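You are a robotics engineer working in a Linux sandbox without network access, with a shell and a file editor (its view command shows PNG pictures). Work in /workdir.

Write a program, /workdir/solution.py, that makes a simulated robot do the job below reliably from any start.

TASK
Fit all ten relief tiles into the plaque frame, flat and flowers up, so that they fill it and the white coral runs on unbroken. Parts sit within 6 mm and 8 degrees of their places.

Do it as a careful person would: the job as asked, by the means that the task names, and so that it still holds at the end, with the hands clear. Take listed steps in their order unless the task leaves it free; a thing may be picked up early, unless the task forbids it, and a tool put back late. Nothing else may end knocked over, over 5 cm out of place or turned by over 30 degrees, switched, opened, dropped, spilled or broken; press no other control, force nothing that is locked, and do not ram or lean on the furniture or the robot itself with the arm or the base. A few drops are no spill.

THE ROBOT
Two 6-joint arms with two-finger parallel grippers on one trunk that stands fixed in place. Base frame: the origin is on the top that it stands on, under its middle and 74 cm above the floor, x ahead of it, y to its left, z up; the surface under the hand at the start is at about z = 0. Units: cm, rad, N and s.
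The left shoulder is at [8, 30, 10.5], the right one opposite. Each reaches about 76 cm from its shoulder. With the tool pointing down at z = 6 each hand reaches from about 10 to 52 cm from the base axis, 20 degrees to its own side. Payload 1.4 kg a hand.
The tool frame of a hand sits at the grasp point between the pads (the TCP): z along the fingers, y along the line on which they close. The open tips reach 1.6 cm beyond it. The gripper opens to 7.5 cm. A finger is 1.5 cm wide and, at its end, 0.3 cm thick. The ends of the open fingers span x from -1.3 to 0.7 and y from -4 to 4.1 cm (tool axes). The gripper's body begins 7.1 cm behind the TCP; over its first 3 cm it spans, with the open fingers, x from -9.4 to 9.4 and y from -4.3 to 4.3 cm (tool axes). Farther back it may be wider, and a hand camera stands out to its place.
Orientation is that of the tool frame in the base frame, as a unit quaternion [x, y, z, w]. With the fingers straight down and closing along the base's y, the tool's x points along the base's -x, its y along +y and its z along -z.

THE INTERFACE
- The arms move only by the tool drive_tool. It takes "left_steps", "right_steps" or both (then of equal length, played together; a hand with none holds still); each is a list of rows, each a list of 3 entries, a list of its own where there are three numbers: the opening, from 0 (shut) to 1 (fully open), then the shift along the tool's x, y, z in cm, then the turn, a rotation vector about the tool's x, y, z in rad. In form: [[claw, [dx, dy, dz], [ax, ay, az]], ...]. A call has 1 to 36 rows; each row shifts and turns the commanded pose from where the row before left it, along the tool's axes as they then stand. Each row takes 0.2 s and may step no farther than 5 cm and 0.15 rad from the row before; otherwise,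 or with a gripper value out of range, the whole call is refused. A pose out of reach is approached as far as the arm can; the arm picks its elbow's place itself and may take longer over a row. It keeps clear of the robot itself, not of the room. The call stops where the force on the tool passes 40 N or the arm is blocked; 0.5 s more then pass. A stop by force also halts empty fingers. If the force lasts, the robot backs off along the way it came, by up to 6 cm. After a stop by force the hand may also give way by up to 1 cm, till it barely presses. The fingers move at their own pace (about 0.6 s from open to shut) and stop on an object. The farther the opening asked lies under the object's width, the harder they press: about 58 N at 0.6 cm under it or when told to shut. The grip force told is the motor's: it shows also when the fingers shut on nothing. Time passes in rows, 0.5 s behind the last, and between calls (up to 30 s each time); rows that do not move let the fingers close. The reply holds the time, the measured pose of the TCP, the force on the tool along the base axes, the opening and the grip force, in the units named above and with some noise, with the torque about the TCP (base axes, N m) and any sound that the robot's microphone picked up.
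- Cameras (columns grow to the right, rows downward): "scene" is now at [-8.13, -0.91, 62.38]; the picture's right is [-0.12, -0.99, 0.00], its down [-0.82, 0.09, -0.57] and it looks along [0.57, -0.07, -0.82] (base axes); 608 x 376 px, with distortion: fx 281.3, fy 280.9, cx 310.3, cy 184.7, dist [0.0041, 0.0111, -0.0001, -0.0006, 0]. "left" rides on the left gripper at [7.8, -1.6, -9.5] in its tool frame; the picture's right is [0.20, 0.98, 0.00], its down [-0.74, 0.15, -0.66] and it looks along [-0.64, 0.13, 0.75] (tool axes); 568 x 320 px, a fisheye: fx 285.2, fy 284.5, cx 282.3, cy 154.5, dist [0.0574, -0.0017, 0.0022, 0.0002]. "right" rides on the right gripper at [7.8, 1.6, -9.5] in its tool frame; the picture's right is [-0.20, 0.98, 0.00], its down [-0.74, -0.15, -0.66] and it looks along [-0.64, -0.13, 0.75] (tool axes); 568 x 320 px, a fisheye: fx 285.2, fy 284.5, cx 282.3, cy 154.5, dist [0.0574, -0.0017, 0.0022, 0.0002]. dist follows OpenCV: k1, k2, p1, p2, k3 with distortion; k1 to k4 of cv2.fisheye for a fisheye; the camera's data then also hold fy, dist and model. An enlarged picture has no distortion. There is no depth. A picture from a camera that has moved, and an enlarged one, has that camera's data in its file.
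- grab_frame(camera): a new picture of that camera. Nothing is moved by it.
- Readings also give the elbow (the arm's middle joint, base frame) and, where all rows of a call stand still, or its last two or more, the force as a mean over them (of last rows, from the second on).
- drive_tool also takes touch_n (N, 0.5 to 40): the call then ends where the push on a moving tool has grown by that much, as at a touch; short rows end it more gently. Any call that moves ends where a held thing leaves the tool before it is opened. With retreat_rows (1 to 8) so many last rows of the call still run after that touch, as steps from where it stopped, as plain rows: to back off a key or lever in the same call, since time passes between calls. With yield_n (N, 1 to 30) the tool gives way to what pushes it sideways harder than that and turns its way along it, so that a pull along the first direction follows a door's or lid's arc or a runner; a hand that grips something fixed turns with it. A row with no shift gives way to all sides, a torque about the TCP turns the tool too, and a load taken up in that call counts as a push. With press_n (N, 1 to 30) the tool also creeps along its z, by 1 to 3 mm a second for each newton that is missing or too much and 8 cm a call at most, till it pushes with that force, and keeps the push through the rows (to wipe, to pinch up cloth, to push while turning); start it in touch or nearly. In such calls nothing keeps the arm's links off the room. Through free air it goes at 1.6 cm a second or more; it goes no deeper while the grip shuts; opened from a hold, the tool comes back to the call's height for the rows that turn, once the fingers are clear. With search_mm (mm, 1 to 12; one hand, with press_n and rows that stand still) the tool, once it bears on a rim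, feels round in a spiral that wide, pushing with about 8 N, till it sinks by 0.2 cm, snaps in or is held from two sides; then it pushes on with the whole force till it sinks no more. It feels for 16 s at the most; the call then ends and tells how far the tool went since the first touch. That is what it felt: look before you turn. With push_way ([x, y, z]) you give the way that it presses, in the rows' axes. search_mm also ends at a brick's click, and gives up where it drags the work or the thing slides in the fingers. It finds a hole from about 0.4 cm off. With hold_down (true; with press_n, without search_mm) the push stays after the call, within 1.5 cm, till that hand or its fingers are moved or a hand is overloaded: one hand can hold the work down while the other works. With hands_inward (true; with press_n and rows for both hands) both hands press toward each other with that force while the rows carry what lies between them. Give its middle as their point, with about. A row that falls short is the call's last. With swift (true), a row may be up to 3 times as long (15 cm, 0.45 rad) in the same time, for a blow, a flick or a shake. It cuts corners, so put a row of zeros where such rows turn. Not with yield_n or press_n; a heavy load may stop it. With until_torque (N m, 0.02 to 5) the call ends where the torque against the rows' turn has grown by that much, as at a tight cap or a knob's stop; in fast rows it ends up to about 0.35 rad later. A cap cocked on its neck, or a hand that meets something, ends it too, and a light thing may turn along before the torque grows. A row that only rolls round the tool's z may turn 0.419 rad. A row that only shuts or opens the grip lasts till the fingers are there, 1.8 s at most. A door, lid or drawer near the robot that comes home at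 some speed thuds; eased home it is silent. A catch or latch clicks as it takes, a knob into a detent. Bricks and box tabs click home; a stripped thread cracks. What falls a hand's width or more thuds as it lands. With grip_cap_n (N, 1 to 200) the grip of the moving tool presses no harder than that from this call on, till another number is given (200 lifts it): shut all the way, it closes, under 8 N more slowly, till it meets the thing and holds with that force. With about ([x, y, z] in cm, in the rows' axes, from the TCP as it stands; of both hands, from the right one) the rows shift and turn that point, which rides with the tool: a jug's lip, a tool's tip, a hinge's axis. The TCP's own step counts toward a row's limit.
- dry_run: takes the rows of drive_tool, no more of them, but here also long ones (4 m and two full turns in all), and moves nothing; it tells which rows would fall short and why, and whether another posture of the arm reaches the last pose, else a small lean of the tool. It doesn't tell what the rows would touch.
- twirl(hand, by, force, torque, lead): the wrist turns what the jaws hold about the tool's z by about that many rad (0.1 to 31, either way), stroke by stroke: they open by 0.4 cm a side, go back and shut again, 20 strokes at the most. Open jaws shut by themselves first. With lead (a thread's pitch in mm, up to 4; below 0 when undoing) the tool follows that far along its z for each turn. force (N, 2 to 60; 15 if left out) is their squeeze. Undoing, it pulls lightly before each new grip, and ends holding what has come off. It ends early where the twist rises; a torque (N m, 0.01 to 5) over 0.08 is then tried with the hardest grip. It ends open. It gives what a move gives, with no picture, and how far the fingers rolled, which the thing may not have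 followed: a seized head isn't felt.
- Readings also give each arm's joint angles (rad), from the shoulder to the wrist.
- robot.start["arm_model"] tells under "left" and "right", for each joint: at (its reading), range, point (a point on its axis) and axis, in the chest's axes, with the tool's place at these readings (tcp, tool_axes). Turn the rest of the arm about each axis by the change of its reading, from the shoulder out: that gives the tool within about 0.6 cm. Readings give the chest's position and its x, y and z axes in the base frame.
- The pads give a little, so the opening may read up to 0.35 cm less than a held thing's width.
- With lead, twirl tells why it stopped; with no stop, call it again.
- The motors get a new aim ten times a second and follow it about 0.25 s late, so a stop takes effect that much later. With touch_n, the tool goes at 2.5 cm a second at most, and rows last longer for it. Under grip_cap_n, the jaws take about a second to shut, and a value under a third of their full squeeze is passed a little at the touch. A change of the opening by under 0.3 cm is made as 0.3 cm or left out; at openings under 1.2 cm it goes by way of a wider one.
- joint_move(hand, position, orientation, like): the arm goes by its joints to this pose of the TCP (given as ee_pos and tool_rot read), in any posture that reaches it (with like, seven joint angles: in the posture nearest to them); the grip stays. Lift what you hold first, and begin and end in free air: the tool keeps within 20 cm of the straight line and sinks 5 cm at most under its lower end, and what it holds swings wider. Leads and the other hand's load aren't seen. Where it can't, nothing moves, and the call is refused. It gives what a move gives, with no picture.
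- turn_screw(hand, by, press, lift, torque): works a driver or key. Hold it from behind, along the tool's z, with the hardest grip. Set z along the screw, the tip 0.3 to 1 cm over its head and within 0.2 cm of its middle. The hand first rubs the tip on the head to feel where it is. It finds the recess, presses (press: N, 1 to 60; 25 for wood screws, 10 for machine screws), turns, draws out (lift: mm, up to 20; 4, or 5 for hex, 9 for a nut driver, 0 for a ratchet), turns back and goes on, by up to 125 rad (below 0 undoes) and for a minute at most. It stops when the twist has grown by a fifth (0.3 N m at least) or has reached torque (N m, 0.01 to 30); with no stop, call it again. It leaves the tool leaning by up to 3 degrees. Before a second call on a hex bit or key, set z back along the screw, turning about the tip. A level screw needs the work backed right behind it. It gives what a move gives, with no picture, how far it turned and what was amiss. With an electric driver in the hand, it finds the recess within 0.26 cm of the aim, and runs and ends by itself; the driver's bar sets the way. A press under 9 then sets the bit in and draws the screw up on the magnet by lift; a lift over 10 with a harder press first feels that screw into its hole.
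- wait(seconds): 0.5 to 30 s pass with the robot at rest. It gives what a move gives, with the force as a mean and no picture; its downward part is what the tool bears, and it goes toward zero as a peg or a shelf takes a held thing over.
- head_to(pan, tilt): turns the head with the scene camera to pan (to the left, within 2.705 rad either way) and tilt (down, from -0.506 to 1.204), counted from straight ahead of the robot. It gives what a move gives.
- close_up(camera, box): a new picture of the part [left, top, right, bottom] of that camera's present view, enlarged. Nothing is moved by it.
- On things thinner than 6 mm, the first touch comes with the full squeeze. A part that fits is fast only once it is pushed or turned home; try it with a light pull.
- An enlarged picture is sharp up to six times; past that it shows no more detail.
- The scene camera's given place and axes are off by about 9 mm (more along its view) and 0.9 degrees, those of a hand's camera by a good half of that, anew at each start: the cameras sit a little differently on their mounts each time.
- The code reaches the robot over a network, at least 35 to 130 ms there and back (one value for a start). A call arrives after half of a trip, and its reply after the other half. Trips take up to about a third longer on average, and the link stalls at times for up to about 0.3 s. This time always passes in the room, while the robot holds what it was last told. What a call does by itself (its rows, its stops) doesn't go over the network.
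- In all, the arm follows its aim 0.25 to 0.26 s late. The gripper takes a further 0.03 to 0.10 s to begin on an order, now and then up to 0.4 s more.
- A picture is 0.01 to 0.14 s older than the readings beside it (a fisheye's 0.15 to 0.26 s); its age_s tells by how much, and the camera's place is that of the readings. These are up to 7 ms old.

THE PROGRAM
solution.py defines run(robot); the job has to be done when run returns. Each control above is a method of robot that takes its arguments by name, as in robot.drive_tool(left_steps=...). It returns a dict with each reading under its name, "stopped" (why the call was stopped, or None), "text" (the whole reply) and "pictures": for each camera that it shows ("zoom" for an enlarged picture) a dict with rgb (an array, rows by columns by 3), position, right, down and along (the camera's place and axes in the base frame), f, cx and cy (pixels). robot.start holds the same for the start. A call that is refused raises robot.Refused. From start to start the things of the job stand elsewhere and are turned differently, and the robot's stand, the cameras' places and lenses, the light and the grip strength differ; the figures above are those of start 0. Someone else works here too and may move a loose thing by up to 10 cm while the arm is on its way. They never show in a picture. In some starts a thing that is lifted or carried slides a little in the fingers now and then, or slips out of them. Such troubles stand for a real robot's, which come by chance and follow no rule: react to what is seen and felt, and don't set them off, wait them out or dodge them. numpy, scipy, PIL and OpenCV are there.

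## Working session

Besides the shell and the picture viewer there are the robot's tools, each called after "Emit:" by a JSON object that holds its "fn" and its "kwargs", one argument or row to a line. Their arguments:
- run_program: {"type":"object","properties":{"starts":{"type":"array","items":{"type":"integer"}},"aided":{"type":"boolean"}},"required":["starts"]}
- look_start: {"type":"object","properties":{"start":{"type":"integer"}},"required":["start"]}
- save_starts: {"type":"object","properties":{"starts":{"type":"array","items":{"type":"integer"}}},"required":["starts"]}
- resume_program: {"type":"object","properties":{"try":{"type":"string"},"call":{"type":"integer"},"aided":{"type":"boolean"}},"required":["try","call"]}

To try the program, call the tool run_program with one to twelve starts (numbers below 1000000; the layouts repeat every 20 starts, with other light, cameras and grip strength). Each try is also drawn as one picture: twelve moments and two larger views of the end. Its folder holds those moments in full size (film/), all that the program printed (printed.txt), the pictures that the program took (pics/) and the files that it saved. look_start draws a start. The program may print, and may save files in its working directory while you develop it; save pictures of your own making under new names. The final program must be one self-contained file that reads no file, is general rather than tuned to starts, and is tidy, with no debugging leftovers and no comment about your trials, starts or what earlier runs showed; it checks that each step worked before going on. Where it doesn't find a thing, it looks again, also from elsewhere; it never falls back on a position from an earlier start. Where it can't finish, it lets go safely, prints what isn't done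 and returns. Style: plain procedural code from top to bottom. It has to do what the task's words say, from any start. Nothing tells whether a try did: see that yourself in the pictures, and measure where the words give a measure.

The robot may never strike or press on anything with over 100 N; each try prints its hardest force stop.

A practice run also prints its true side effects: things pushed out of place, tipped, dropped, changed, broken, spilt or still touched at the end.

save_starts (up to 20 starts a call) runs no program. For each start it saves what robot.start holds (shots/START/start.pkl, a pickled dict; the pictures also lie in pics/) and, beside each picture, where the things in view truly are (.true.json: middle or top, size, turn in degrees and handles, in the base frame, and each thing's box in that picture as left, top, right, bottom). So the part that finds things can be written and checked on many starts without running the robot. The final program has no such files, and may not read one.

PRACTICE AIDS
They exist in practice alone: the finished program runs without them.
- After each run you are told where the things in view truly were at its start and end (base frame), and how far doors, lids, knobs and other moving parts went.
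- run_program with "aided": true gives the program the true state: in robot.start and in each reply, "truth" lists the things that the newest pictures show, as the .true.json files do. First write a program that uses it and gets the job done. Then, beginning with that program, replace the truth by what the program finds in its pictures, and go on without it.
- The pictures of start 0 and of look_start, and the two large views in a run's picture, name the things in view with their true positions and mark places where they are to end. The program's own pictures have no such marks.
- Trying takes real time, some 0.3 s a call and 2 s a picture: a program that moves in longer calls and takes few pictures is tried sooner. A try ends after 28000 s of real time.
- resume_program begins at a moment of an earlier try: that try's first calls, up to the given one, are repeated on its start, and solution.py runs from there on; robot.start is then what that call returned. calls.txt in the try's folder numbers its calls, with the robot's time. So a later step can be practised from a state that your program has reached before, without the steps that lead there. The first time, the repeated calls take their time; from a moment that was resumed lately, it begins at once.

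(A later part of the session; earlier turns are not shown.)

```bash
cd /workdir; ls -R runs/003_start0; cut -c1-700 runs/003_start0/printed.txt | grep -v -E '^(left|right|chest|head)' ; cat runs/003_start0/calls.txt
```

```text
runs/003_start0:
calls.txt
film
film.png
out.pkl
pics
printed.txt
solution.py

runs/003_start0/film:
00_0s.png
01_0s.png
02_0s.png
03_0s.png
04_0s.png
05_0s.png
06_4s.png
07_4s.png
08_4s.png
09_4s.png
10_4s.png
11_4s.png

runs/003_start0/pics:
000_left.json
000_left.png
000_right.json
000_right.png
000_scene.json
000_scene.png
001_zoom.json
001_zoom.png
002_zoom.json
002_zoom.png
003_zoom.json
003_zoom.png
004_zoom.json
004_zoom.png
005_zoom.json
005_zoom.png
006_zoom.json
006_zoom.png
008_left.json
008_left.png
009_zoom.json
009_zoom.png
[{'name': 'plaque frame', 'centre': [35.0, -4.0, 1.2], 'size': [29.0, 21.0, 2.3], 'yaw': -90.0, 'tilt': 0, 'foot_top_z': [0.0, 2.3]}, {'name': 'relief tile', 'centre': [20.4, 34.6, 2.4], 'size': [7.3, 7.4, 2.7], 'yaw': -155.0, 'tilt': 0, 'foot_top_z': [1.0, 3.7]}, {'name': 'relief tile', 'centre': [23.8, 19.1, 2.2], 'size': [6.6, 7.8, 2.4], 'yaw': -114.0, 'tilt': 0, 'foot_top_z': [1.0, 3.4]}, {'name': 'relief tile', 'centre': [37.0, 25.0, 2.4], 'size': [8.3, 8.1, 2.8], 'yaw': -65.0, 'tilt': 0, 'foot_top_z': [1.0, 3.8]}, {'name': 'relief tile', 'centre': [39.1, 40.7, 1.8], 'size': [5.7, 8.8, 2.4], 'yaw': 157.0, 'tilt': 8, 'foot_top_z': [0.0, 3.7]}, {'name': 'relief tile', 'centre': [57.0, -2.
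{'name': 'plaque frame', 'centre': [35.0, -4.0, 1.2], 'size': [29.0, 21.0, 2.3], 'yaw': -90.0, 'tilt': 0, 'foot_top_z': [0.0, 2.3]}
{'name': 'relief tile', 'centre': [20.4, 34.6, 2.4], 'size': [7.3, 7.4, 2.7], 'yaw': -155.0, 'tilt': 0, 'foot_top_z': [1.0, 3.7]}
{'name': 'relief tile', 'centre': [23.8, 19.1, 2.2], 'size': [6.6, 7.8, 2.4], 'yaw': -114.0, 'tilt': 0, 'foot_top_z': [1.0, 3.4]}
{'name': 'relief tile', 'centre': [37.0, 25.0, 2.4], 'size': [8.3, 8.1, 2.8], 'yaw': -65.0, 'tilt': 0, 'foot_top_z': [1.0, 3.8]}
{'name': 'relief tile', 'centre': [39.1, 40.7, 1.8], 'size': [5.7, 8.8, 2.4], 'yaw': 157.0, 'tilt': 8, 'foot_top_z': [0.0, 3.7]}
{'name': 'relief tile', 'centre': [57.0, -2.4, 1.4], 'size': [7.8, 9.8, 2.8], 'yaw': 126.0, 'tilt': 0, 'foot_top_z': [0.0, 2.8]}
{'name': 'relief tile', 'centre': [17.3, -42.7, 1.2], 'size': [9.6, 6.0, 2.4], 'yaw': -74.0, 'tilt': 0, 'foot_top_z': [0.0, 2.4]}
{'name': 'relief tile', 'centre': [31.6, -50.5, 1.4], 'size': [5.3, 8.5, 2.8], 'yaw': 102.0, 'tilt': 0, 'foot_top_z': [0.0, 2.8]}
{'name': 'relief tile', 'centre': [34.4, -36.0, 2.4], 'size': [7.8, 9.6, 2.7], 'yaw': -133.0, 'tilt': 0, 'foot_top_z': [1.0, 3.7]}
{'name': 'relief tile', 'centre': [55.3, -27.4, 1.8], 'size': [10.4, 5.7, 2.7], 'yaw': 117.0, 'tilt': 11, 'foot_top_z': [-0.6, 4.3]}
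{'name': 'relief tile', 'centre': [57.1, -43.5, 1.2], 'size': [7.7, 9.5, 2.4], 'yaw': -119.0, 'tilt': 0, 'foot_top_z': [0.0, 2.4]}
{'name': 'tile board', 'centre': [36.0, 26.0, 0.5], 'size': [24.0, 32.0, 1.0], 'yaw': -90.0, 'tilt': 0, 'foot_top_z': [0.0, 1.0]}
{'name': 'second tile board', 'centre': [36.0, -34.0, 0.5], 'size': [24.0, 32.0, 1.0], 'yaw': -90.0, 'tilt': 0, 'foot_top_z': [0.0, 1.0]}
4.33 times; it has an f, cx and cy of its own
{'position': array([-8.13, -0.91, 62.38]), 'right': array([-0.1152, -0.9933,  0.    ]), 'down': array([-0.8159,  0.0946, -0.5704]), 'along': array([ 0.5666, -0.0657, -0.8214]), 'f': 1219.1, 'cx': 335.4, 'cy': 198.3, 'age_s': 0.042, 'rgb': (378, 608, 3)} dict_keys(['zoom'])
6.08 times; it has an f, cx and cy of its own
{'position': array([-8.13, -0.91, 62.38]), 'right': array([-0.1152, -0.9933,  0.    ]), 'down': array([-0.8159,  0.0946, -0.5704]), 'along': array([ 0.5666, -0.0657, -0.8214]), 'f': 1710.0, 'cx': -368.3, 'cy': 272.1, 'age_s': 0.025, 'rgb': (378, 608, 3)} dict_keys(['zoom'])
6.08 times; it has an f, cx and cy of its own
{'position': array([-8.13, -0.91, 62.38]), 'right': array([-0.1152, -0.9933,  0.    ]), 'down': array([-0.8159,  0.0946, -0.5704]), 'along': array([ 0.5666, -0.0657, -0.8214]), 'f': 1710.0, 'cx': 912.3, 'cy': -74.7, 'age_s': 0.032, 'rgb': (378, 608, 3)} dict_keys(['zoom'])
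10.19 times; it has an f, cx and cy of its own
{'position': array([-8.13, -0.91, 62.38]), 'right': array([-0.1152, -0.9933,  0.    ]), 'down': array([-0.8159,  0.0946, -0.5704]), 'along': array([ 0.5666, -0.0657, -0.8214]), 'f': 2866.6, 'cx': 1516.5, 'cy': 190.8, 'age_s': 0.025, 'rgb': (378, 608, 3)} dict_keys(['zoom'])
{'position': array([32.23, 28.15, 20.44]), 'right': array([-0.2073,  0.9783, -0.0057]), 'down': array([0.732 , 0.1589, 0.6626]), 'along': array([ 0.6491,  0.1332, -0.749 ]), 'f': 768.6, 'cx': -214.2, 'cy': 582.1, 'age_s': 0.219, 'rgb': (568, 568, 3)}
{'position': array([ 13.05, -50.  ,  22.72]), 'right': array([ 0.2058,  0.9786, -0.0066]), 'down': array([ 0.7409, -0.1513,  0.6544]), 'along': array([ 0.6394, -0.1395, -0.7561]), 'f': 460.1, 'cx': 70.7, 'cy': 315.7, 'age_s': 0.204, 'rgb': (568, 568, 3)}
t: 1.7
taken dict_keys(['left']) dict_keys(['stopped', 'text', 'taken', 'truth', 'pictures'])
{'position': array([24.23, 28.2 , 24.38]), 'right': array([-0.2059,  0.9785, -0.0059]), 'down': array([0.732 , 0.1581, 0.6627]), 'along': array([ 0.6494,  0.1322, -0.7488]), 'f': 176.0, 'cx': 280.5, 'cy': 276.6, 'age_s': 0.204, 'rgb': (568, 568, 3)}
{'stopped': None, 'text': 'left hand would fall short: row 4 (row 4: joint 4 at its end (1 is at the shoulder); short by 2.0 cm and 0.0 rad; no clear posture reaches the last pose from here; it does with the tool turned by [0.192, -0.192, 0.0] rad about the base axes)', 'left hand would fall short': 'row 4 (row 4: joint 4 at its end (1 is at the shoulder); short by 2.0 cm and 0.0 rad; no clear posture reaches the last pose from here; it does with the tool turned by [0.192, -0.192, 0.0] rad about the base axes)', 'truth': [{'name': 'plaque frame', 'centre': [35.0, -4.0, 1.2], 'size': [29.0, 21.0, 2.3], 'yaw': -90.0, 'tilt':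 0, 'foot_top_z': [0.0, 2.3]}, {'name': 'relief tile', 'centre': [20.4
t: 3.3
t: 4.3
1 0.0 s close_up
2 0.1 s close_up
3 0.1 s close_up
4 0.2 s close_up
5 0.2 s close_up
6 0.3 s close_up
7 1.7 s drive_tool
8 1.7 s grab_frame
9 1.8 s close_up
10 1.8 s dry_run
11 3.3 s head_to
12 4.3 s wait
```

```bash
cd /workdir; python3 -c "
import cv2,numpy as np
d='runs/003_start0/pics/'
a=[cv2.imread(d+f'00{i}_zoom.png') for i in (1,2,3,4)]
a=[x[:376] for x in a]
cv2.imwrite('pics/a.png',np.vstack([np.hstack(a[:2]),np.hstack(a[2:])]))
a=[cv2.imread(d+f'00{i}_zoom.png') for i in (5,6,9)]
b=np.zeros((568,568,3),np.uint8);b[:320]=cv2.imread(d+'008_left.png')
cv2.imwrite('pics/b.png',np.vstack([np.hstack(a[:2]),np.hstack([a[2],b])]))
"; sed -n '/^t: 1.7/,/^taken/p' runs/003_start0/printed.txt | cut -c1-900
```

```text
t: 1.7
left_ee_pos: [31.99, 29.77, 14.97]
left_tool_rot: [-0.001, 1.0, -0.002, 0.005]
left_ft_force: [3.2, -0.3, 2.4]
left_torque: [-0.02, -0.02, 0.0]
left_finger_gap: 7.5
left_grip_force: 0.0
left_joint angles: [0.005, 0.117, 0.0, 1.602, 1.414, 1.567, 0.007]
left_elbow: [11.1, 29.99, 36.7]
right_ee_pos: [20.8, -51.65, 13.13]
right_tool_rot: [0.002, 1.0, -0.003, -0.002]
right_ft_force: [-0.3, -0.6, 0.3]
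right_torque: [-0.01, 0.02, -0.01]
right_finger_gap: 7.5
right_grip_force: 0.0
right_joint angles: [-0.841, 0.065, 0.0, 1.735, 1.34, 1.578, -0.838]
right_elbow: [8.51, -32.7, 36.8]
left joints allow a turn about the tool's z of: [2.094, -2.094]
chest position: [0.0, -0.01, 10.5]
chest axes: [[1.0, 0.0, 0.0], [0.0, 1.0, 0.0], [0.0, 0.0, 1.0]]
head pan, tilt: [-0.115, 0.963] dict_keys([]) dict_keys(['stopped', 'text', 't', 'left_ee_pos', 'left_tool_rot', 'left_ft_force', 'left_torque', 'left_finger_gap', 'left_grip_force', 'left_joint angles', 'left_elbow', 'right_ee_pos', 'right_tool_rot', 'right_ft_force', 'right_torque', 'right_finger_gap', 'right_grip_force', 'right_joint angles', 'right_elbow', "left joints allow a turn about the tool's z of", 'chest position', 'chest axes', 'head pan, tilt', 'truth', 'pictures'])
taken dict_keys(['left']) dict_keys(['stopped', 'text', 'taken', 'truth', 'pictures'])
```

View /workdir/pics/a.png

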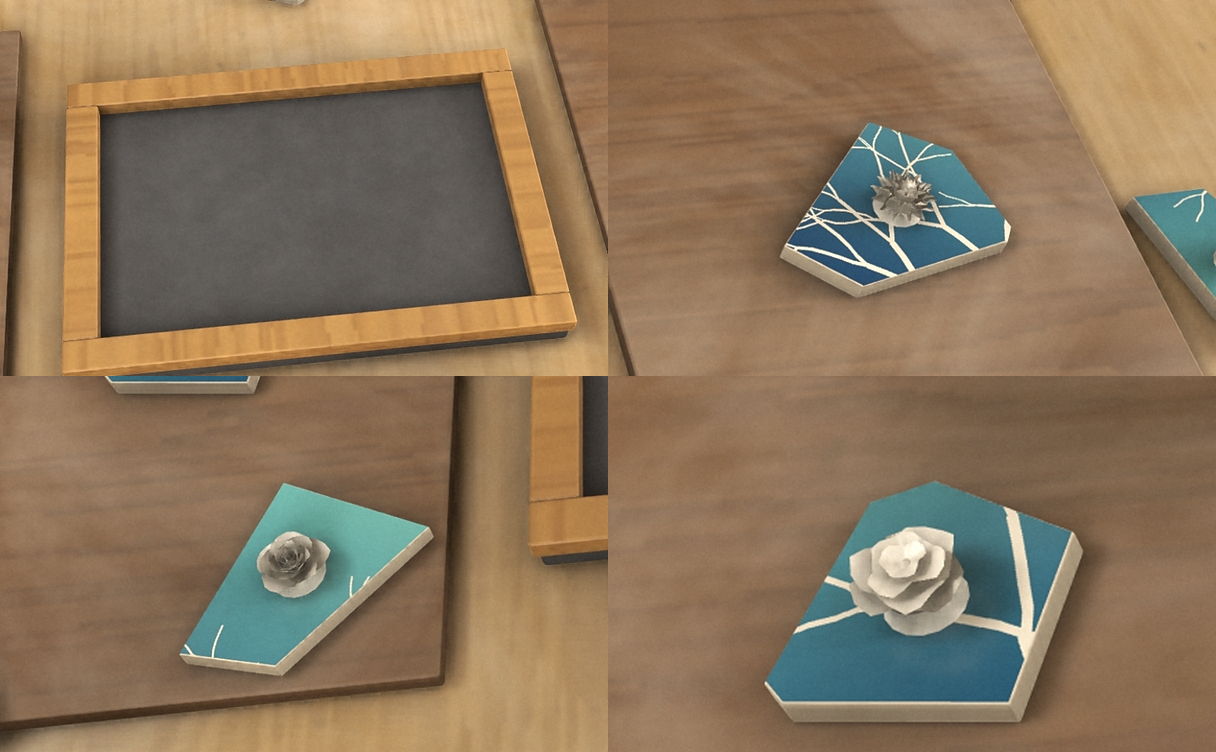

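View /workdir/pics/b.png

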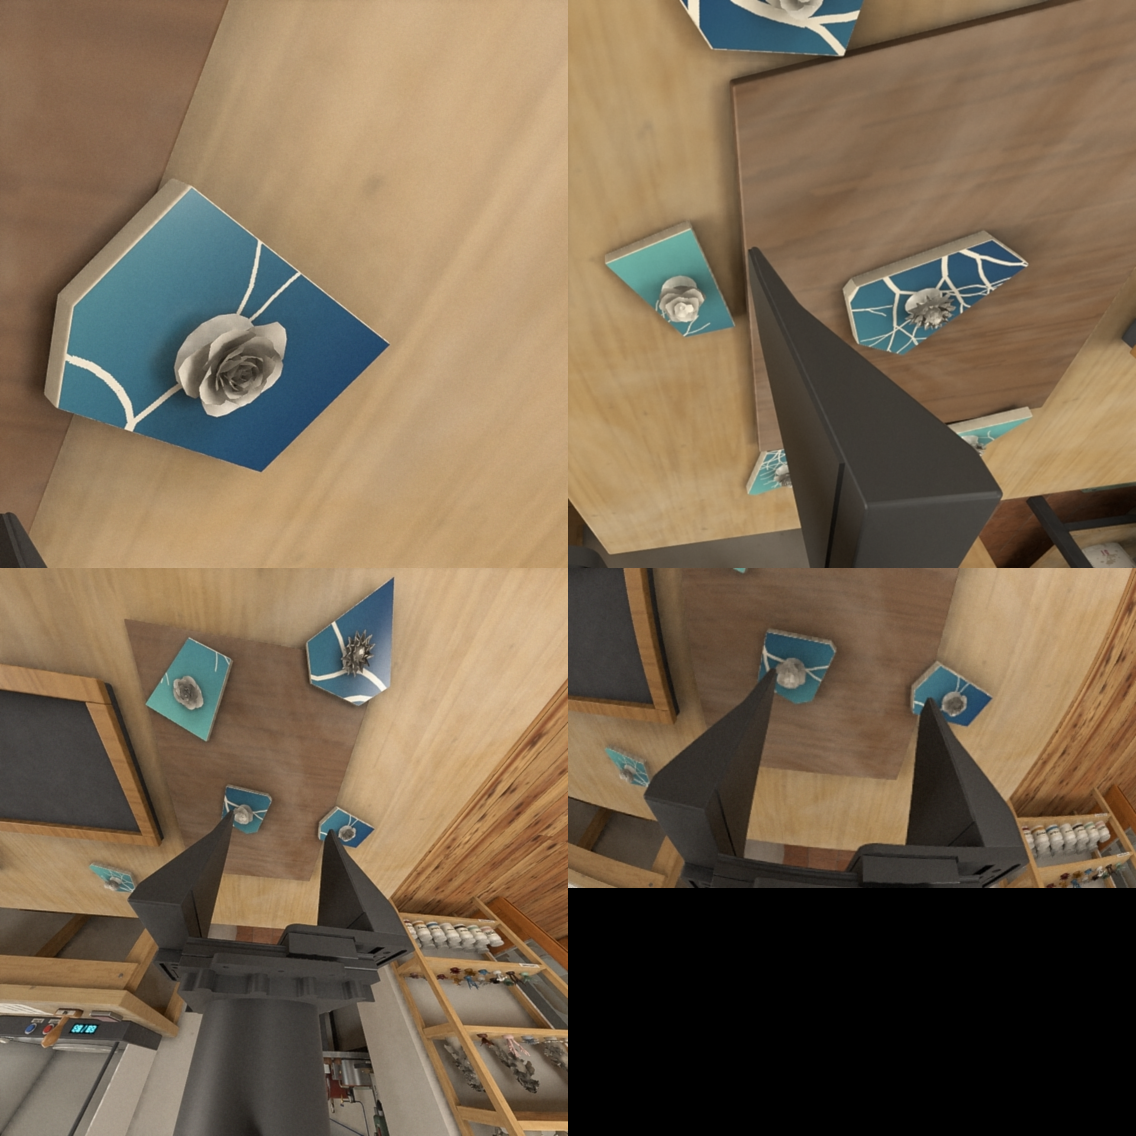

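```bash
cd /workdir; cat > kin.py <<'EOF'
import pickle,numpy as np
from scipy.spatial.transform import Rotation as Ro
np.set_printoptions(precision=3,suppress=True,linewidth=150)
for i in (0,1,2,7):
  s=pickle.load(open(f'shots/{i}/start.pkl','rb'))
  for h in ('left','right'):
    m=s['arm_model'][h]
    # bring to zero config
    T=np.eye(4); out=[]
    for j in range(7):
        a=np.array(m['axis'][j]);p=np.array(m['point'][j])
        out.append((T[:3,:3]@p+T[:3,3],T[:3,:3]@a))
        q=(np.pi/2 if j in(3,4,5) else 0)-m['at'][j]
        R=Ro.from_rotvec(a*q).as_matrix(); E=np.eye(4);E[:3,:3]=R;E[:3,3]=p-R@p
        T=T@E
    print(i,h)
    if i<2:
      for o in out: print('  ',*o)
    print('  tcp',T[:3,:3]@m['tcp']+T[:3,3],(T[:3,:3]@np.array(m['tool_axes']).T).T.ravel(), 'read-model',np.array(s[h+'_ee_pos'])-m['tcp'])
EOF
python3 kin.py
```

```text
0 left
   [ 6.   30.   -4.09] [ 0.  0. -1.]
   [ 8.    29.999  0.   ] [-0.  1.  0.]
   [ 8.    29.999  0.   ] [0. 0. 0.]
   [ 7.998 29.998 26.407] [-0.  1.  0.]
   [32.501 30.003 32.406] [-0.  1.  0.]
   [36.447 30.001 25.001] [ 1.  0. -0.]
   [32.496 30.007 21.476] [0. 0. 1.]
  tcp [28.092 30.005  8.373] [-1. -0. -0. -0.  1. -0. -0. -0. -1.] read-model [-0.01  0.02 10.51]
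0 right
   [  6.   -30.    -4.09] [0. 0. 1.]
   [  8.004 -29.995   0.   ] [0. 1. 0.]
   [  8.004 -29.995   0.   ] [0. 0. 0.]
   [  7.997 -29.993  26.403] [ 0.  1. -0.]
   [ 32.493 -29.997  32.408] [0. 1. 0.]
   [ 36.449 -30.002  25.003] [-1.  0. -0.]
   [ 32.493 -30.     21.478] [ 0.  0. -1.]
  tcp [ 28.098 -30.      8.38 ] [-1.  0. -0.  0.  1.  0.  0.  0. -1.] read-model [-0.01 -0.01 10.49]
1 left
   [ 6.   30.   -4.09] [ 0.  0. -1.]
   [ 8.    29.998 -0.   ] [-0.  1.  0.]
   [ 8.    29.998 -0.   ] [0. 0. 0.]
   [ 7.999 30.002 26.402] [-0.  1. -0.]
   [32.502 30.003 32.406] [-0.  1. -0.]
   [36.448 29.999 25.   ] [1. 0. 0.]
   [32.5   30.004 21.476] [-0. -0.  1.]
  tcp [28.096 30.003  8.37 ] [-1. -0. -0. -0.  1.  0.  0.  0. -1.] read-model [ 0.01  0.01 10.5 ]
1 right
   [  6.   -30.    -4.09] [0. 0. 1.]
   [  8.    -29.998   0.   ] [-0.  1.  0.]
   [  8.    -29.998   0.   ] [0. 0. 0.]
   [  7.999 -30.001  26.407] [-0.  1.  0.]
   [ 32.497 -29.997  32.404] [-0.  1.  0.]
   [ 36.445 -30.003  25.006] [-1. -0. -0.]
   [ 32.499 -30.002  21.473] [ 0.  0. -1.]
  tcp [ 28.092 -29.997   8.372] [-1. -0.  0. -0.  1.  0.  0.  0. -1.] read-model [ 0.02  0.02 10.49]
2 left
  tcp [28.103 30.005  8.368] [-1. -0.  0.  0.  1. -0.  0. -0. -1.] read-model [ 0.    0.   10.51]
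2 right
  tcp [ 28.091 -30.002   8.37 ] [-1. -0.  0. -0.  1. -0. -0. -0. -1.] read-model [-0.02  0.   10.51]
7 left
  tcp [28.092 29.996  8.375] [-1.  0.  0.  0.  1. -0. -0. -0. -1.] read-model [ 0.01  0.   10.5 ]
7 right
  tcp [ 28.096 -30.003   8.375] [-1.  0. -0.  0.  1. -0.  0. -0. -1.] read-model [ 0.   0.  10.5]
```

View /workdir/runs/003_start0/film.png

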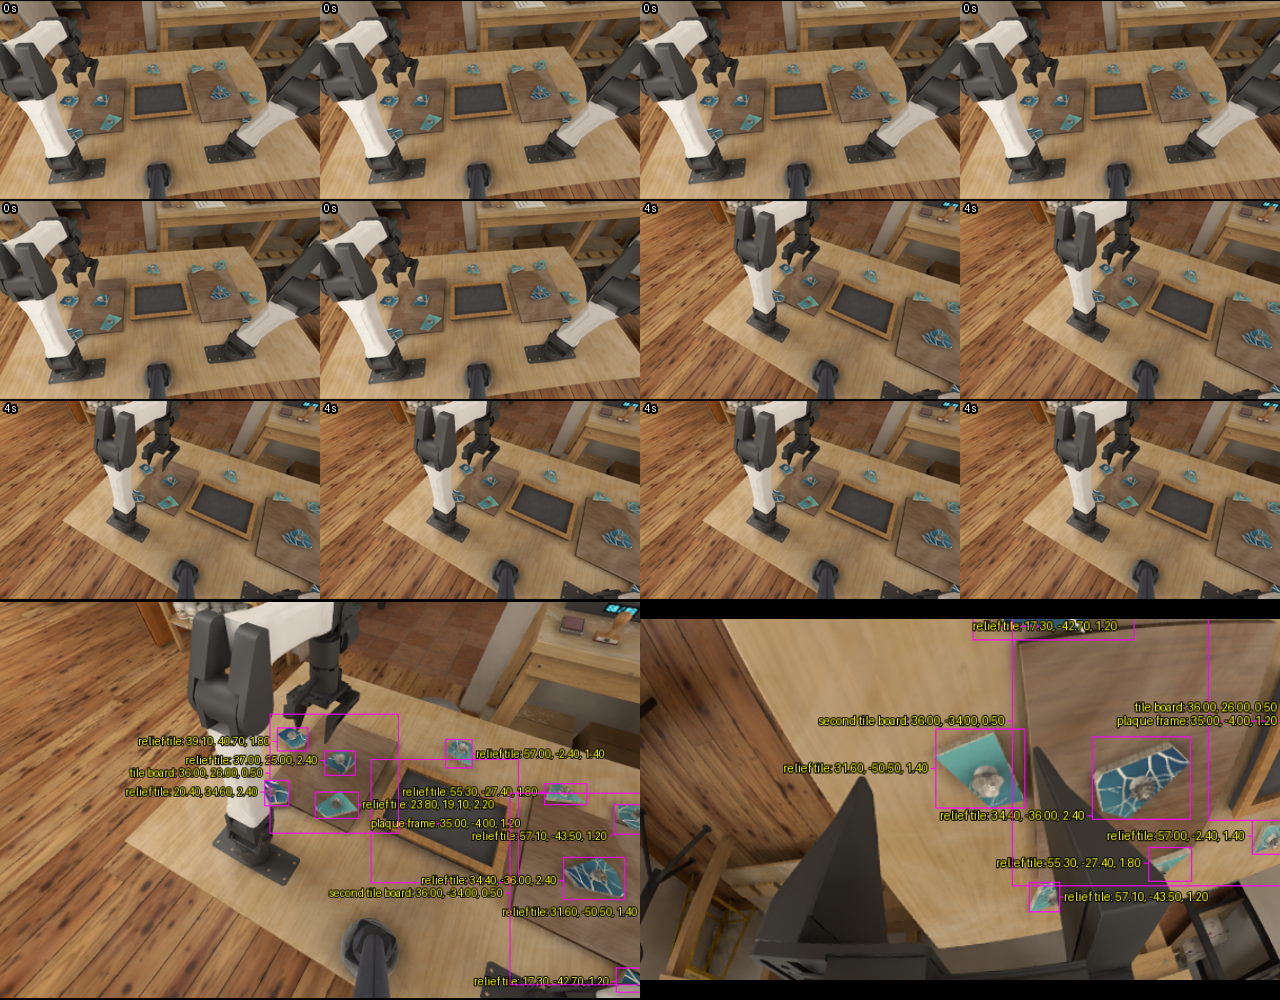

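```bash
cd /workdir; cat > lib0.py <<'EOF'
import numpy as np, pickle, time, cv2
from scipy.spatial.transform import Rotation as Ro
np.set_printoptions(precision=3,suppress=True,linewidth=170)
SIDE={'left':1,'right':-1}
DOWN=np.diag([-1.,1,-1])
def rot(v): return cv2.Rodrigues(np.asarray(v,float))[0]
def rvec(R): return Ro.from_matrix(R).as_rotvec()
def pose(R,p):
    T=np.eye(4);T[:3,:3]=R;T[:3,3]=p;return T
def rz(a): return rot([0,0,a])
def ry(a): return rot([0,a,0])
def rx(a): return rot([a,0,0])
def fk(h,q):
    a,q2,q3,q4,b,c=q
    p=np.array([2,0,10.5])+ry(q2)@[0,0,26.4]+ry(q2+q3-np.pi/2)@[24.5,0,6]+ry(q2+q3+q4-np.pi)@[0,0,-7.4]
    R=rz(a)@ry(q2+q3+q4-np.pi)@rx(b)@rz(c)@DOWN
    return pose(R,np.array([6,30*SIDE[h],0])+rz(a)@p+R@[4.4,0,16.63])
def ik(h,T):
    R=T[:3,:3];w=T[:3,3]-R@[4.4,0,16.63]-[6,30*SIDE[h],10.5]
    a=np.arctan2(w[1],w[0]);M=rz(-a)@R@DOWN
    b=np.arcsin(-M[1,2]);p=np.arctan2(M[0,2],M[2,2]);c=np.arctan2(M[1,0],M[1,1])
    r=np.hypot(w[0],w[1])-2+7.4*np.sin(p);z=w[2]+7.4*np.cos(p)
    L1,L2=26.4,np.hypot(24.5,6);d=np.hypot(r,z)
    k=(d*d-L1*L1-L2*L2)/(2*L1*L2)
    if abs(k)>1:return None
    e=np.arccos(k)
    q2=np.arctan2(r,z)-np.arctan2(L2*np.sin(e),L1+L2*np.cos(e));q3=e+np.arctan2(6,24.5)
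    return np.array([a,q2,q3,p+np.pi-q2-q3,b,c])
def readq(h,r):
    q=r[h+'_joint angles'];s=SIDE[h]
    return np.array([-s*q[0],q[1],q[3],q[4],s*(q[5]-np.pi/2),s*q[6]])
def readT(h,r): return pose(Ro.from_quat(r[h+'_tool_rot']).as_matrix(),r[h+'_ee_pos'])
def rows_for(path,T0,claw):
    out=[]
    for T in path:
        D=np.linalg.inv(T0)@T;out.append([claw,D[:3,3].tolist(),rvec(D[:3,:3]).tolist()]);T0=T
    return out
def jpath(h,T0,T1,step=3.5,ang=0.13):
    q0,q1=ik(h,T0),ik(h,T1);n=1
    while True:
        P=[T0]+[fk(h,q0+(q1-q0)*i/n) for i in range(1,n+1)]
        D=[np.linalg.inv(a)@b for a,b in zip(P,P[1:])]
        if all(np.linalg.norm(d[:3,3])<step and np.linalg.norm(rvec(d[:3,:3]))<ang for d in D):return P[1:]
        n+=1
def err(A,B): return np.r_[B[:3,3]-A[:3,3],np.degrees(rvec(B[:3,:3]@A[:3,:3].T))]
def proj(cam,p):
    d=np.array(p,float)-cam['position'];z=d@cam['along']
    return np.stack([cam['cx']+cam['f']*(d@cam['right'])/z,cam['cy']+cam['f']*(d@cam['down'])/z],-1)
EOF
python3 - <<'EOF'
from lib0 import *
for i in (0,2,13):
  s=pickle.load(open(f'shots/{i}/start.pkl','rb'))
  for h in SIDE:
    q=readq(h,s);T=readT(h,s);print(q,ik(h,T)-q,err(T,fk(h,q)))
for r in (12,15,20,25,30,35,40,45):
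  print(r,[ (z,None if (q:=ik('left',pose(DOWN,[6+r,30,z]))) is None else round(q[3],2)) for z in (3,8,12,16,20)], ik('left',pose(DOWN,[6+r,30,3])))
EOF
cat lib0.py > solution.py; cat >> solution.py <<'EOF'
def run(robot):
    s=robot.start
    cmd={h:readT(h,s) for h in SIDE}
    def go(h,T,claw=1,**k):
        P=jpath(h,cmd[h],T)
        for i in range(0,len(P),36):
            r=robot.drive_tool(**{h+'_steps':rows_for(P[i:i+36],cmd[h],claw)},**k);cmd[h]=P[i:i+36][-1]
        print(h,r['stopped'],r['t'],'err',err(cmd[h],readT(h,r)),'dq',np.degrees(readq(h,r)-ik(h,cmd[h])),r[h+'_ft_force'])
        return r
    for h in SIDE:
        go(h,fk(h,[SIDE[h]*1.9,0.1,1.6,1.2,0,0]))
    out=[]
    things=s['truth']
    for side,pan in ((1,0.75),(-1,-0.75),(0,0.1)):
        robot.head_to(pan=pan,tilt=0.9)
        r=robot.grab_frame(camera='scene');cam=r['pictures']['scene'];things=r['truth']
        out.append(('wide',cam,things))
        for t in things:
            c=t['centre']
            if t['name']=='relief tile' and (c[1]>5)==(side>0) and side: w=100
            elif t['name']=='plaque frame' and side==0: w=170
            else: continue
            u,v=proj(cam,c)
            r=robot.close_up(camera='scene',box=[int(u-w/2),int(v-w*.31),int(u+w/2),int(v+w*.31)])
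            out.append(('zoom',r['pictures']['zoom'],t))
    pickle.dump(out,open('out.pkl','wb'))
    h='left'
    T=pose(DOWN,[33,12,10]);go(h,T)
    for d in ([.1,0,0],)*5+([-.1,0,0],)*5+([0,.1,0],)*5+([0,-.1,0],)*5+([0,0,-.1],)*4+([0,0,.1],)*4+([0,0,0],)*2:
        T=T.copy();T[:3,3]+=d;print(d,end=' ');go(h,T)
EOF
```

```text
[-0.005  0.429  1.36   1.346 -0.004  0.009] [ 0.001 -0.002  0.002 -0.002 -0.    -0.001] [-0.023 -0.043 -0.036  0.009  0.197 -0.001]
[-0.841  0.065  1.735  1.342 -0.007  0.838] [-0.    -0.001  0.    -0.001  0.    -0.001] [-0.003  0.013 -0.024  0.086  0.094  0.057]
[ 0.908  0.051  1.761  1.326  0.009 -0.902] [-0.     0.    -0.001  0.002  0.     0.   ] [ 0.012  0.007 -0.028  0.029 -0.056  0.001]
[ 0.005  0.433  1.272  1.429  0.005 -0.009] [-0.001 -0.003  0.004 -0.002  0.001  0.001] [ 0.052  0.019 -0.001 -0.066  0.025  0.001]
[ 0.661  0.099  1.742  1.304  0.009 -0.658] [ 0.001  0.     0.001 -0.001 -0.001 -0.   ] [ 0.012 -0.005  0.031  0.068  0.019 -0.058]
[ 0.005  0.435  1.269  1.431  0.005 -0.009] [-0.001 -0.002  0.003 -0.002  0.001  0.001] [ 0.013  0.029  0.006 -0.066  0.083  0.001]
12 [(3, np.float64(1.0)), (8, np.float64(1.23)), (12, np.float64(1.39)), (16, np.float64(1.54)), (20, np.float64(1.69))] [ 0.    -0.368  2.506  1.003 -0.     0.   ]
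15 [(3, np.float64(0.96)), (8, np.float64(1.18)), (12, np.float64(1.34)), (16, np.float64(1.5)), (20, np.float64(1.65))] [ 0.    -0.233  2.416  0.959 -0.     0.   ]
20 [(3, np.float64(0.93)), (8, np.float64(1.14)), (12, np.float64(1.3)), (16, np.float64(1.46)), (20, np.float64(1.62))] [ 0.    -0.031  2.243  0.929 -0.     0.   ]
25 [(3, np.float64(0.94)), (8, np.float64(1.14)), (12, np.float64(1.3)), (16, np.float64(1.46)), (20, np.float64(1.63))] [ 0.     0.154  2.045  0.942 -0.     0.   ]
30 [(3, np.float64(0.99)), (8, np.float64(1.18)), (12, np.float64(1.34)), (16, np.float64(1.5)), (20, np.float64(1.68))] [ 0.     0.333  1.819  0.99  -0.     0.   ]
35 [(3, np.float64(1.07)), (8, np.float64(1.26)), (12, np.float64(1.42)), (16, np.float64(1.59)), (20, np.float64(1.82))] [ 0.     0.515  1.554  1.072 -0.     0.   ]
40 [(3, np.float64(1.2)), (8, np.float64(1.39)), (12, np.float64(1.58)), (16, None), (20, None)] [ 0.     0.719  1.224  1.198 -0.     0.   ]
45 [(3, np.float64(1.43)), (8, None), (12, None), (16, None), (20, None)] [ 0.     1.005  0.711  1.425 -0.     0.   ]
```

Emit:
{"fn": "run_program", "kwargs": {
  "starts": [0],
  "aided": true
}}

```text
start 0: the program ran to its end; ended at 42 s after 50 calls; force stops 0; side effects: none; picture: runs/004_start0/film.png
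truly, at the start (base frame, cm): plaque frame middle [35.0, -4.0, 1.2], turned -90.0 degrees; relief tile middle [20.4, 34.6, 2.4], turned -155.0 degrees; relief tile middle [23.8, 19.1, 2.2], turned -114.0 degrees; relief tile middle [37.0, 25.0, 2.4], turned -65.0 degrees; relief tile middle [39.1, 40.7, 1.8], turned 157.0 degrees; relief tile middle [57.0, -2.4, 1.4], turned 126.0 degrees; relief tile middle [17.3, -42.7, 1.2], turned -74.0 degrees; relief tile middle [31.6, -50.5, 1.4], turned 102.0 degrees; relief tile middle [34.4, -36.0, 2.4], turned -133.0 degrees; relief tile middle [55.3, -27.4, 1.8], turned 117.0 degrees; relief tile middle [57.1, -43.5, 1.2], turned -119.0 degrees; tile board middle [36.0, 26.0, 0.5], turned -90.0 degrees; second tile board middle [36.0, -34.0, 0.5], turned -90.0 degrees
truly, at the end (base frame, cm): plaque frame middle [35.0, -4.0, 1.2], turned -90.0 degrees; relief tile middle [20.4, 34.6, 2.4], turned -155.0 degrees; relief tile middle [23.8, 19.1, 2.2], turned -114.0 degrees; relief tile middle [37.0, 25.0, 2.4], turned -65.0 degrees; relief tile middle [39.1, 40.7, 1.8], turned 157.0 degrees; relief tile middle [57.0, -2.4, 1.4], turned 126.0 degrees; relief tile middle [17.3, -42.7, 1.2], turned -74.0 degrees; relief tile middle [31.6, -50.5, 1.4], turned 102.0 degrees; relief tile middle [34.4, -36.0, 2.4], turned -133.0 degrees; relief tile middle [55.3, -27.4, 1.8], turned 117.0 degrees; relief tile middle [57.1, -43.5, 1.2], turned -119.0 degrees; tile board middle [36.0, 26.0, 0.5], turned -90.0 degrees
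None 29.1 err [-0.07  -0.09  -0.05  -0.115  0.229  0.344] dq [-0.098  0.108 -0.     0.03  -0.218  0.384] [4.1, -2.5, 0.6]
[0, 0.1, 0] left None 29.9 err [-0.02  -0.14  -0.07  -0.115  0.229  0.229] dq [-0.122  0.219 -0.15   0.069 -0.218  0.351] [1.5, -1.6, 1.0]
[0, 0.1, 0] left None 30.6 err [-0.08  -0.1   -0.06  -0.     0.229  0.344] dq [-0.089  0.214 -0.012  0.107 -0.218  0.375] [2.9, -2.3, 0.1]
[0, -0.1, 0] left None 31.4 err [-0.09  -0.04  -0.06  -0.     0.229  0.229] dq [-0.007  0.104  0.022  0.069 -0.218  0.236] [-0.8, 0.7, -1.2]
[0, -0.1, 0] left None 32.1 err [ 0.06  -0.11   0.05  -0.229 -0.115  0.115] dq [ 0.017  0.108 -0.229  0.03  -0.218  0.098] [-2.6, 1.2, -1.3]
[0, -0.1, 0] left None 32.9 err [ 0.05  -0.07   0.08  -0.229 -0.115  0.   ] dq [ 0.041 -0.003 -0.136 -0.009 -0.218 -0.041] [-1.2, 1.5, -1.4]
[0, -0.1, 0] left None 33.6 err [-0.01  -0.04  -0.    -0.229  0.    -0.229] dq [ 0.007 -0.001  0.016 -0.049 -0.218 -0.064] [-2.0, 1.6, -0.6]
[0, -0.1, 0] left None 34.4 err [ 0.08  -0.08   0.04  -0.344 -0.115 -0.229] dq [ 0.03   0.059 -0.176 -0.089 -0.218 -0.202] [-2.4, 1.5, -0.9]
[0, 0, -0.1] left None 35.1 err [ 0.06  -0.09   0.05  -0.344 -0.115 -0.229] dq [-0.085  0.047 -0.272  0.02  -0.218 -0.202] [-0.3, -0.6, 1.3]
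[0, 0, -0.1] left None 35.9 err [-0.1   -0.02  -0.07  -0.115  0.229 -0.229] dq [-0.085 -0.081  0.205 -0.044 -0.218 -0.144] [1.4, 0.2, 1.0]
[0, 0, -0.1] left None 36.6 err [-0.1   -0.03  -0.04  -0.115  0.229 -0.229] dq [-0.085 -0.095  0.226 -0.05  -0.218 -0.144] [1.5, -0.5, 1.4]
[0, 0, -0.1] left None 37.4 err [-0.08  -0.01  -0.01  -0.115  0.115 -0.229] dq [-0.085  0.005  0.132  0.    -0.218 -0.144] [1.5, -1.4, 0.6]
[0, 0, 0.1] left None 38.1 err [-0.08  -0.01  -0.11  -0.115  0.229 -0.229] dq [-0.085  0.02   0.34  -0.222 -0.218 -0.144] [0.6, -0.1, 0.2]
[0, 0, 0.1] left None 38.9 err [-0.04  -0.06  -0.13  -0.229  0.115 -0.229] dq [-0.085  0.034  0.32  -0.388 -0.218 -0.144] [-1.7, 2.2, -1.7]
[0, 0, 0.1] left None 39.7 err [-0.01  -0.13  -0.14  -0.229 -0.115 -0.229] dq [-0.085  0.047  0.358 -0.496 -0.218 -0.144] [-1.7, 1.4, -1.5]
[0, 0, 0.1] left None 40.4 err [ 0.04  -0.11  -0.12  -0.344 -0.115 -0.229] dq [-0.085 -0.056  0.225 -0.49  -0.218 -0.144] [-1.6, 1.1, -1.3]
[0, 0, 0] left None 41.2 err [ 0.04  -0.11  -0.11  -0.229 -0.115 -0.229] dq [-0.085 -0.056  0.225 -0.49  -0.218 -0.144] [-1.5, 0.2, -0.5]
[0, 0, 0] left None 41.9 err [ 0.04  -0.11  -0.11  -0.229 -0.115 -0.229] dq [-0.085 -0.056  0.225 -0.49  -0.218 -0.144] [-2.1, 0.1, -0.3]
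```

```bash
cd /workdir; cat $(ls -d runs/* | tail -1)/printed.txt
```

```text
left None 4.4 err [ 0.051  0.193  0.183 -0.171 -0.012 -0.08 ] dq [-0.172  0.573 -1.089  0.63   0.012  0.115] [-1.0, 2.2, 1.6]
right None 7.9 err [ 0.121  0.077  0.043  0.182 -0.004  0.172] dq [ 0.286 -0.115 -0.     0.229 -0.126 -0.115] [0.8, 2.7, -1.6]
left None 19.3 err [-0.1   -0.36  -0.06  -0.229 -0.    -0.229] dq [-0.486  0.059  0.054 -0.203 -0.218  0.371] [1.9, -1.3, 1.0]
[0.1, 0, 0] left None 20.1 err [-0.13  -0.27  -0.03  -0.229  0.    -0.115] dq [-0.45  -0.024  0.092 -0.16  -0.218  0.335] [-1.2, 1.0, -0.9]
[0.1, 0, 0] left None 20.8 err [-0.08  -0.21   0.01  -0.344 -0.115  0.115] dq [-0.242 -0.221  0.189 -0.231 -0.218  0.414] [-1.9, 0.2, -0.9]
[0.1, 0, 0] left None 21.6 err [-0.16  -0.21  -0.04  -0.344 -0.115  0.115] dq [-0.319 -0.304  0.459 -0.418 -0.218  0.491] [-2.9, 0.9, -0.9]
[0.1, 0, 0] left None 22.3 err [-0.11  -0.25   0.01  -0.344 -0.229  0.229] dq [-0.397 -0.33   0.329 -0.377 -0.218  0.569] [-2.4, 0.9, -1.4]
[0.1, 0, 0] left None 23.1 err [-0.18  -0.28  -0.04  -0.344 -0.229  0.229] dq [-0.359 -0.3    0.487 -0.451 -0.218  0.646] [-2.7, 0.6, -1.2]
[-0.1, 0, 0] left None 23.8 err [-0.02  -0.22  -0.01  -0.344 -0.229  0.229] dq [-0.168 -0.101  0.215 -0.377 -0.218  0.511] [-2.6, 2.3, -0.8]
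[-0.1, 0, 0] left None 24.6 err [-0.02  -0.19  -0.05  -0.229 -0.115  0.229] dq [-0.09  -0.018  0.172 -0.246 -0.218  0.434] [1.0, -1.6, 1.3]
[-0.1, 0, 0] left None 25.4 err [ 0.03  -0.22   0.01  -0.229 -0.115  0.115] dq [-0.242  0.066 -0.098 -0.174 -0.218  0.356] [3.4, -1.7, 0.6]
[-0.1, 0, 0] left None 26.1 err [ 0.06  -0.24  -0.01  -0.229 -0.115  0.115] dq [-0.164  0.263 -0.309 -0.102 -0.218  0.278] [2.3, -1.2, -0.4]
[-0.1, 0, 0] left None 26.9 err [ 0.15  -0.23  -0.01  -0.229  0.     0.115] dq [-0.085  0.345 -0.577 -0.032 -0.218  0.2  ] [1.1, -0.4, 1.0]
[0, 0.1, 0] left None 27.6 err [ 0.05  -0.13  -0.02  -0.115  0.115  0.229] dq [-0.108  0.286 -0.328  0.008 -0.218  0.337] [0.8, -0.2, -1.2]
[0, 0.1, 0] left None 28.4 err [ 0.04  -0.11  -0.    -0.115  0.115  0.229] dq [-0.074  0.168 -0.251  0.048 -0.218  0.246] [3.3, -2.4, 0.3]
[0, 0.1, 0] left None 29.1 err [-0.07  -0.09  -0.05  -0.115  0.229  0.344] dq [-0.098  0.108 -0.     0.03  -0.218  0.384] [4.1, -2.5, 0.6]
[0, 0.1, 0] left None 29.9 err [-0.02  -0.14  -0.07  -0.115  0.229  0.229] dq [-0.122  0.219 -0.15   0.069 -0.218  0.351] [1.5, -1.6, 1.0]
[0, 0.1, 0] left None 30.6 err [-0.08  -0.1   -0.06  -0.     0.229  0.344] dq [-0.089  0.214 -0.012  0.107 -0.218  0.375] [2.9, -2.3, 0.1]
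[0, -0.1, 0] left None 31.4 err [-0.09  -0.04  -0.06  -0.     0.229  0.229] dq [-0.007  0.104  0.022  0.069 -0.218  0.236] [-0.8, 0.7, -1.2]
[0, -0.1, 0] left None 32.1 err [ 0.06  -0.11   0.05  -0.229 -0.115  0.115] dq [ 0.017  0.108 -0.229  0.03  -0.218  0.098] [-2.6, 1.2, -1.3]
[0, -0.1, 0] left None 32.9 err [ 0.05  -0.07   0.08  -0.229 -0.115  0.   ] dq [ 0.041 -0.003 -0.136 -0.009 -0.218 -0.041] [-1.2, 1.5, -1.4]
[0, -0.1, 0] left None 33.6 err [-0.01  -0.04  -0.    -0.229  0.    -0.229] dq [ 0.007 -0.001  0.016 -0.049 -0.218 -0.064] [-2.0, 1.6, -0.6]
[0, -0.1, 0] left None 34.4 err [ 0.08  -0.08   0.04  -0.344 -0.115 -0.229] dq [ 0.03   0.059 -0.176 -0.089 -0.218 -0.202] [-2.4, 1.5, -0.9]
[0, 0, -0.1] left None 35.1 err [ 0.06  -0.09   0.05  -0.344 -0.115 -0.229] dq [-0.085  0.047 -0.272  0.02  -0.218 -0.202] [-0.3, -0.6, 1.3]
[0, 0, -0.1] left None 35.9 err [-0.1   -0.02  -0.07  -0.115  0.229 -0.229] dq [-0.085 -0.081  0.205 -0.044 -0.218 -0.144] [1.4, 0.2, 1.0]
[0, 0, -0.1] left None 36.6 err [-0.1   -0.03  -0.04  -0.115  0.229 -0.229] dq [-0.085 -0.095  0.226 -0.05  -0.218 -0.144] [1.5, -0.5, 1.4]
[0, 0, -0.1] left None 37.4 err [-0.08  -0.01  -0.01  -0.115  0.115 -0.229] dq [-0.085  0.005  0.132  0.    -0.218 -0.144] [1.5, -1.4, 0.6]
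[0, 0, 0.1] left None 38.1 err [-0.08  -0.01  -0.11  -0.115  0.229 -0.229] dq [-0.085  0.02   0.34  -0.222 -0.218 -0.144] [0.6, -0.1, 0.2]
[0, 0, 0.1] left None 38.9 err [-0.04  -0.06  -0.13  -0.229  0.115 -0.229] dq [-0.085  0.034  0.32  -0.388 -0.218 -0.144] [-1.7, 2.2, -1.7]
[0, 0, 0.1] left None 39.7 err [-0.01  -0.13  -0.14  -0.229 -0.115 -0.229] dq [-0.085  0.047  0.358 -0.496 -0.218 -0.144] [-1.7, 1.4, -1.5]
[0, 0, 0.1] left None 40.4 err [ 0.04  -0.11  -0.12  -0.344 -0.115 -0.229] dq [-0.085 -0.056  0.225 -0.49  -0.218 -0.144] [-1.6, 1.1, -1.3]
[0, 0, 0] left None 41.2 err [ 0.04  -0.11  -0.11  -0.229 -0.115 -0.229] dq [-0.085 -0.056  0.225 -0.49  -0.218 -0.144] [-1.5, 0.2, -0.5]
[0, 0, 0] left None 41.9 err [ 0.04  -0.11  -0.11  -0.229 -0.115 -0.229] dq [-0.085 -0.056  0.225 -0.49  -0.218 -0.144] [-2.1, 0.1, -0.3]
```

```bash
cd /workdir; python3 -c "
import pickle,cv2,numpy as np
o=pickle.load(open('runs/004_start0/out.pkl','rb'))
w=[c['rgb'] for k,c,t in o if k=='wide']
z=[(c['rgb'],t) for k,c,t in o if k=='zoom']
cv2.imwrite('pics/a.png',np.vstack([np.hstack(w[:2]),np.hstack([w[2],z[-1][0][:376]])])[...,::-1])
c=[x[0][30:350,144:464] for x in z[:-1]]
for x in z: print(x[1]['size'],x[1]['yaw'])
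while len(c)<12:c.append(c[0]*0)
cv2.imwrite('pics/b.png',np.vstack([np.hstack(c[i*4:i*4+4]) for i in range(3)])[...,::-1])
"
```

```text
[7.3, 7.4, 2.7] -155.0
[6.6, 7.8, 2.4] -114.0
[8.3, 8.1, 2.8] -65.0
[5.7, 8.8, 2.4] 157.0
[7.8, 9.8, 2.8] 126.0
[9.6, 6.0, 2.4] -74.0
[5.3, 8.5, 2.8] 102.0
[7.8, 9.6, 2.7] -133.0
[10.4, 5.7, 2.7] 117.0
[7.7, 9.5, 2.4] -119.0
[29.0, 21.0, 2.3] -90.0
```

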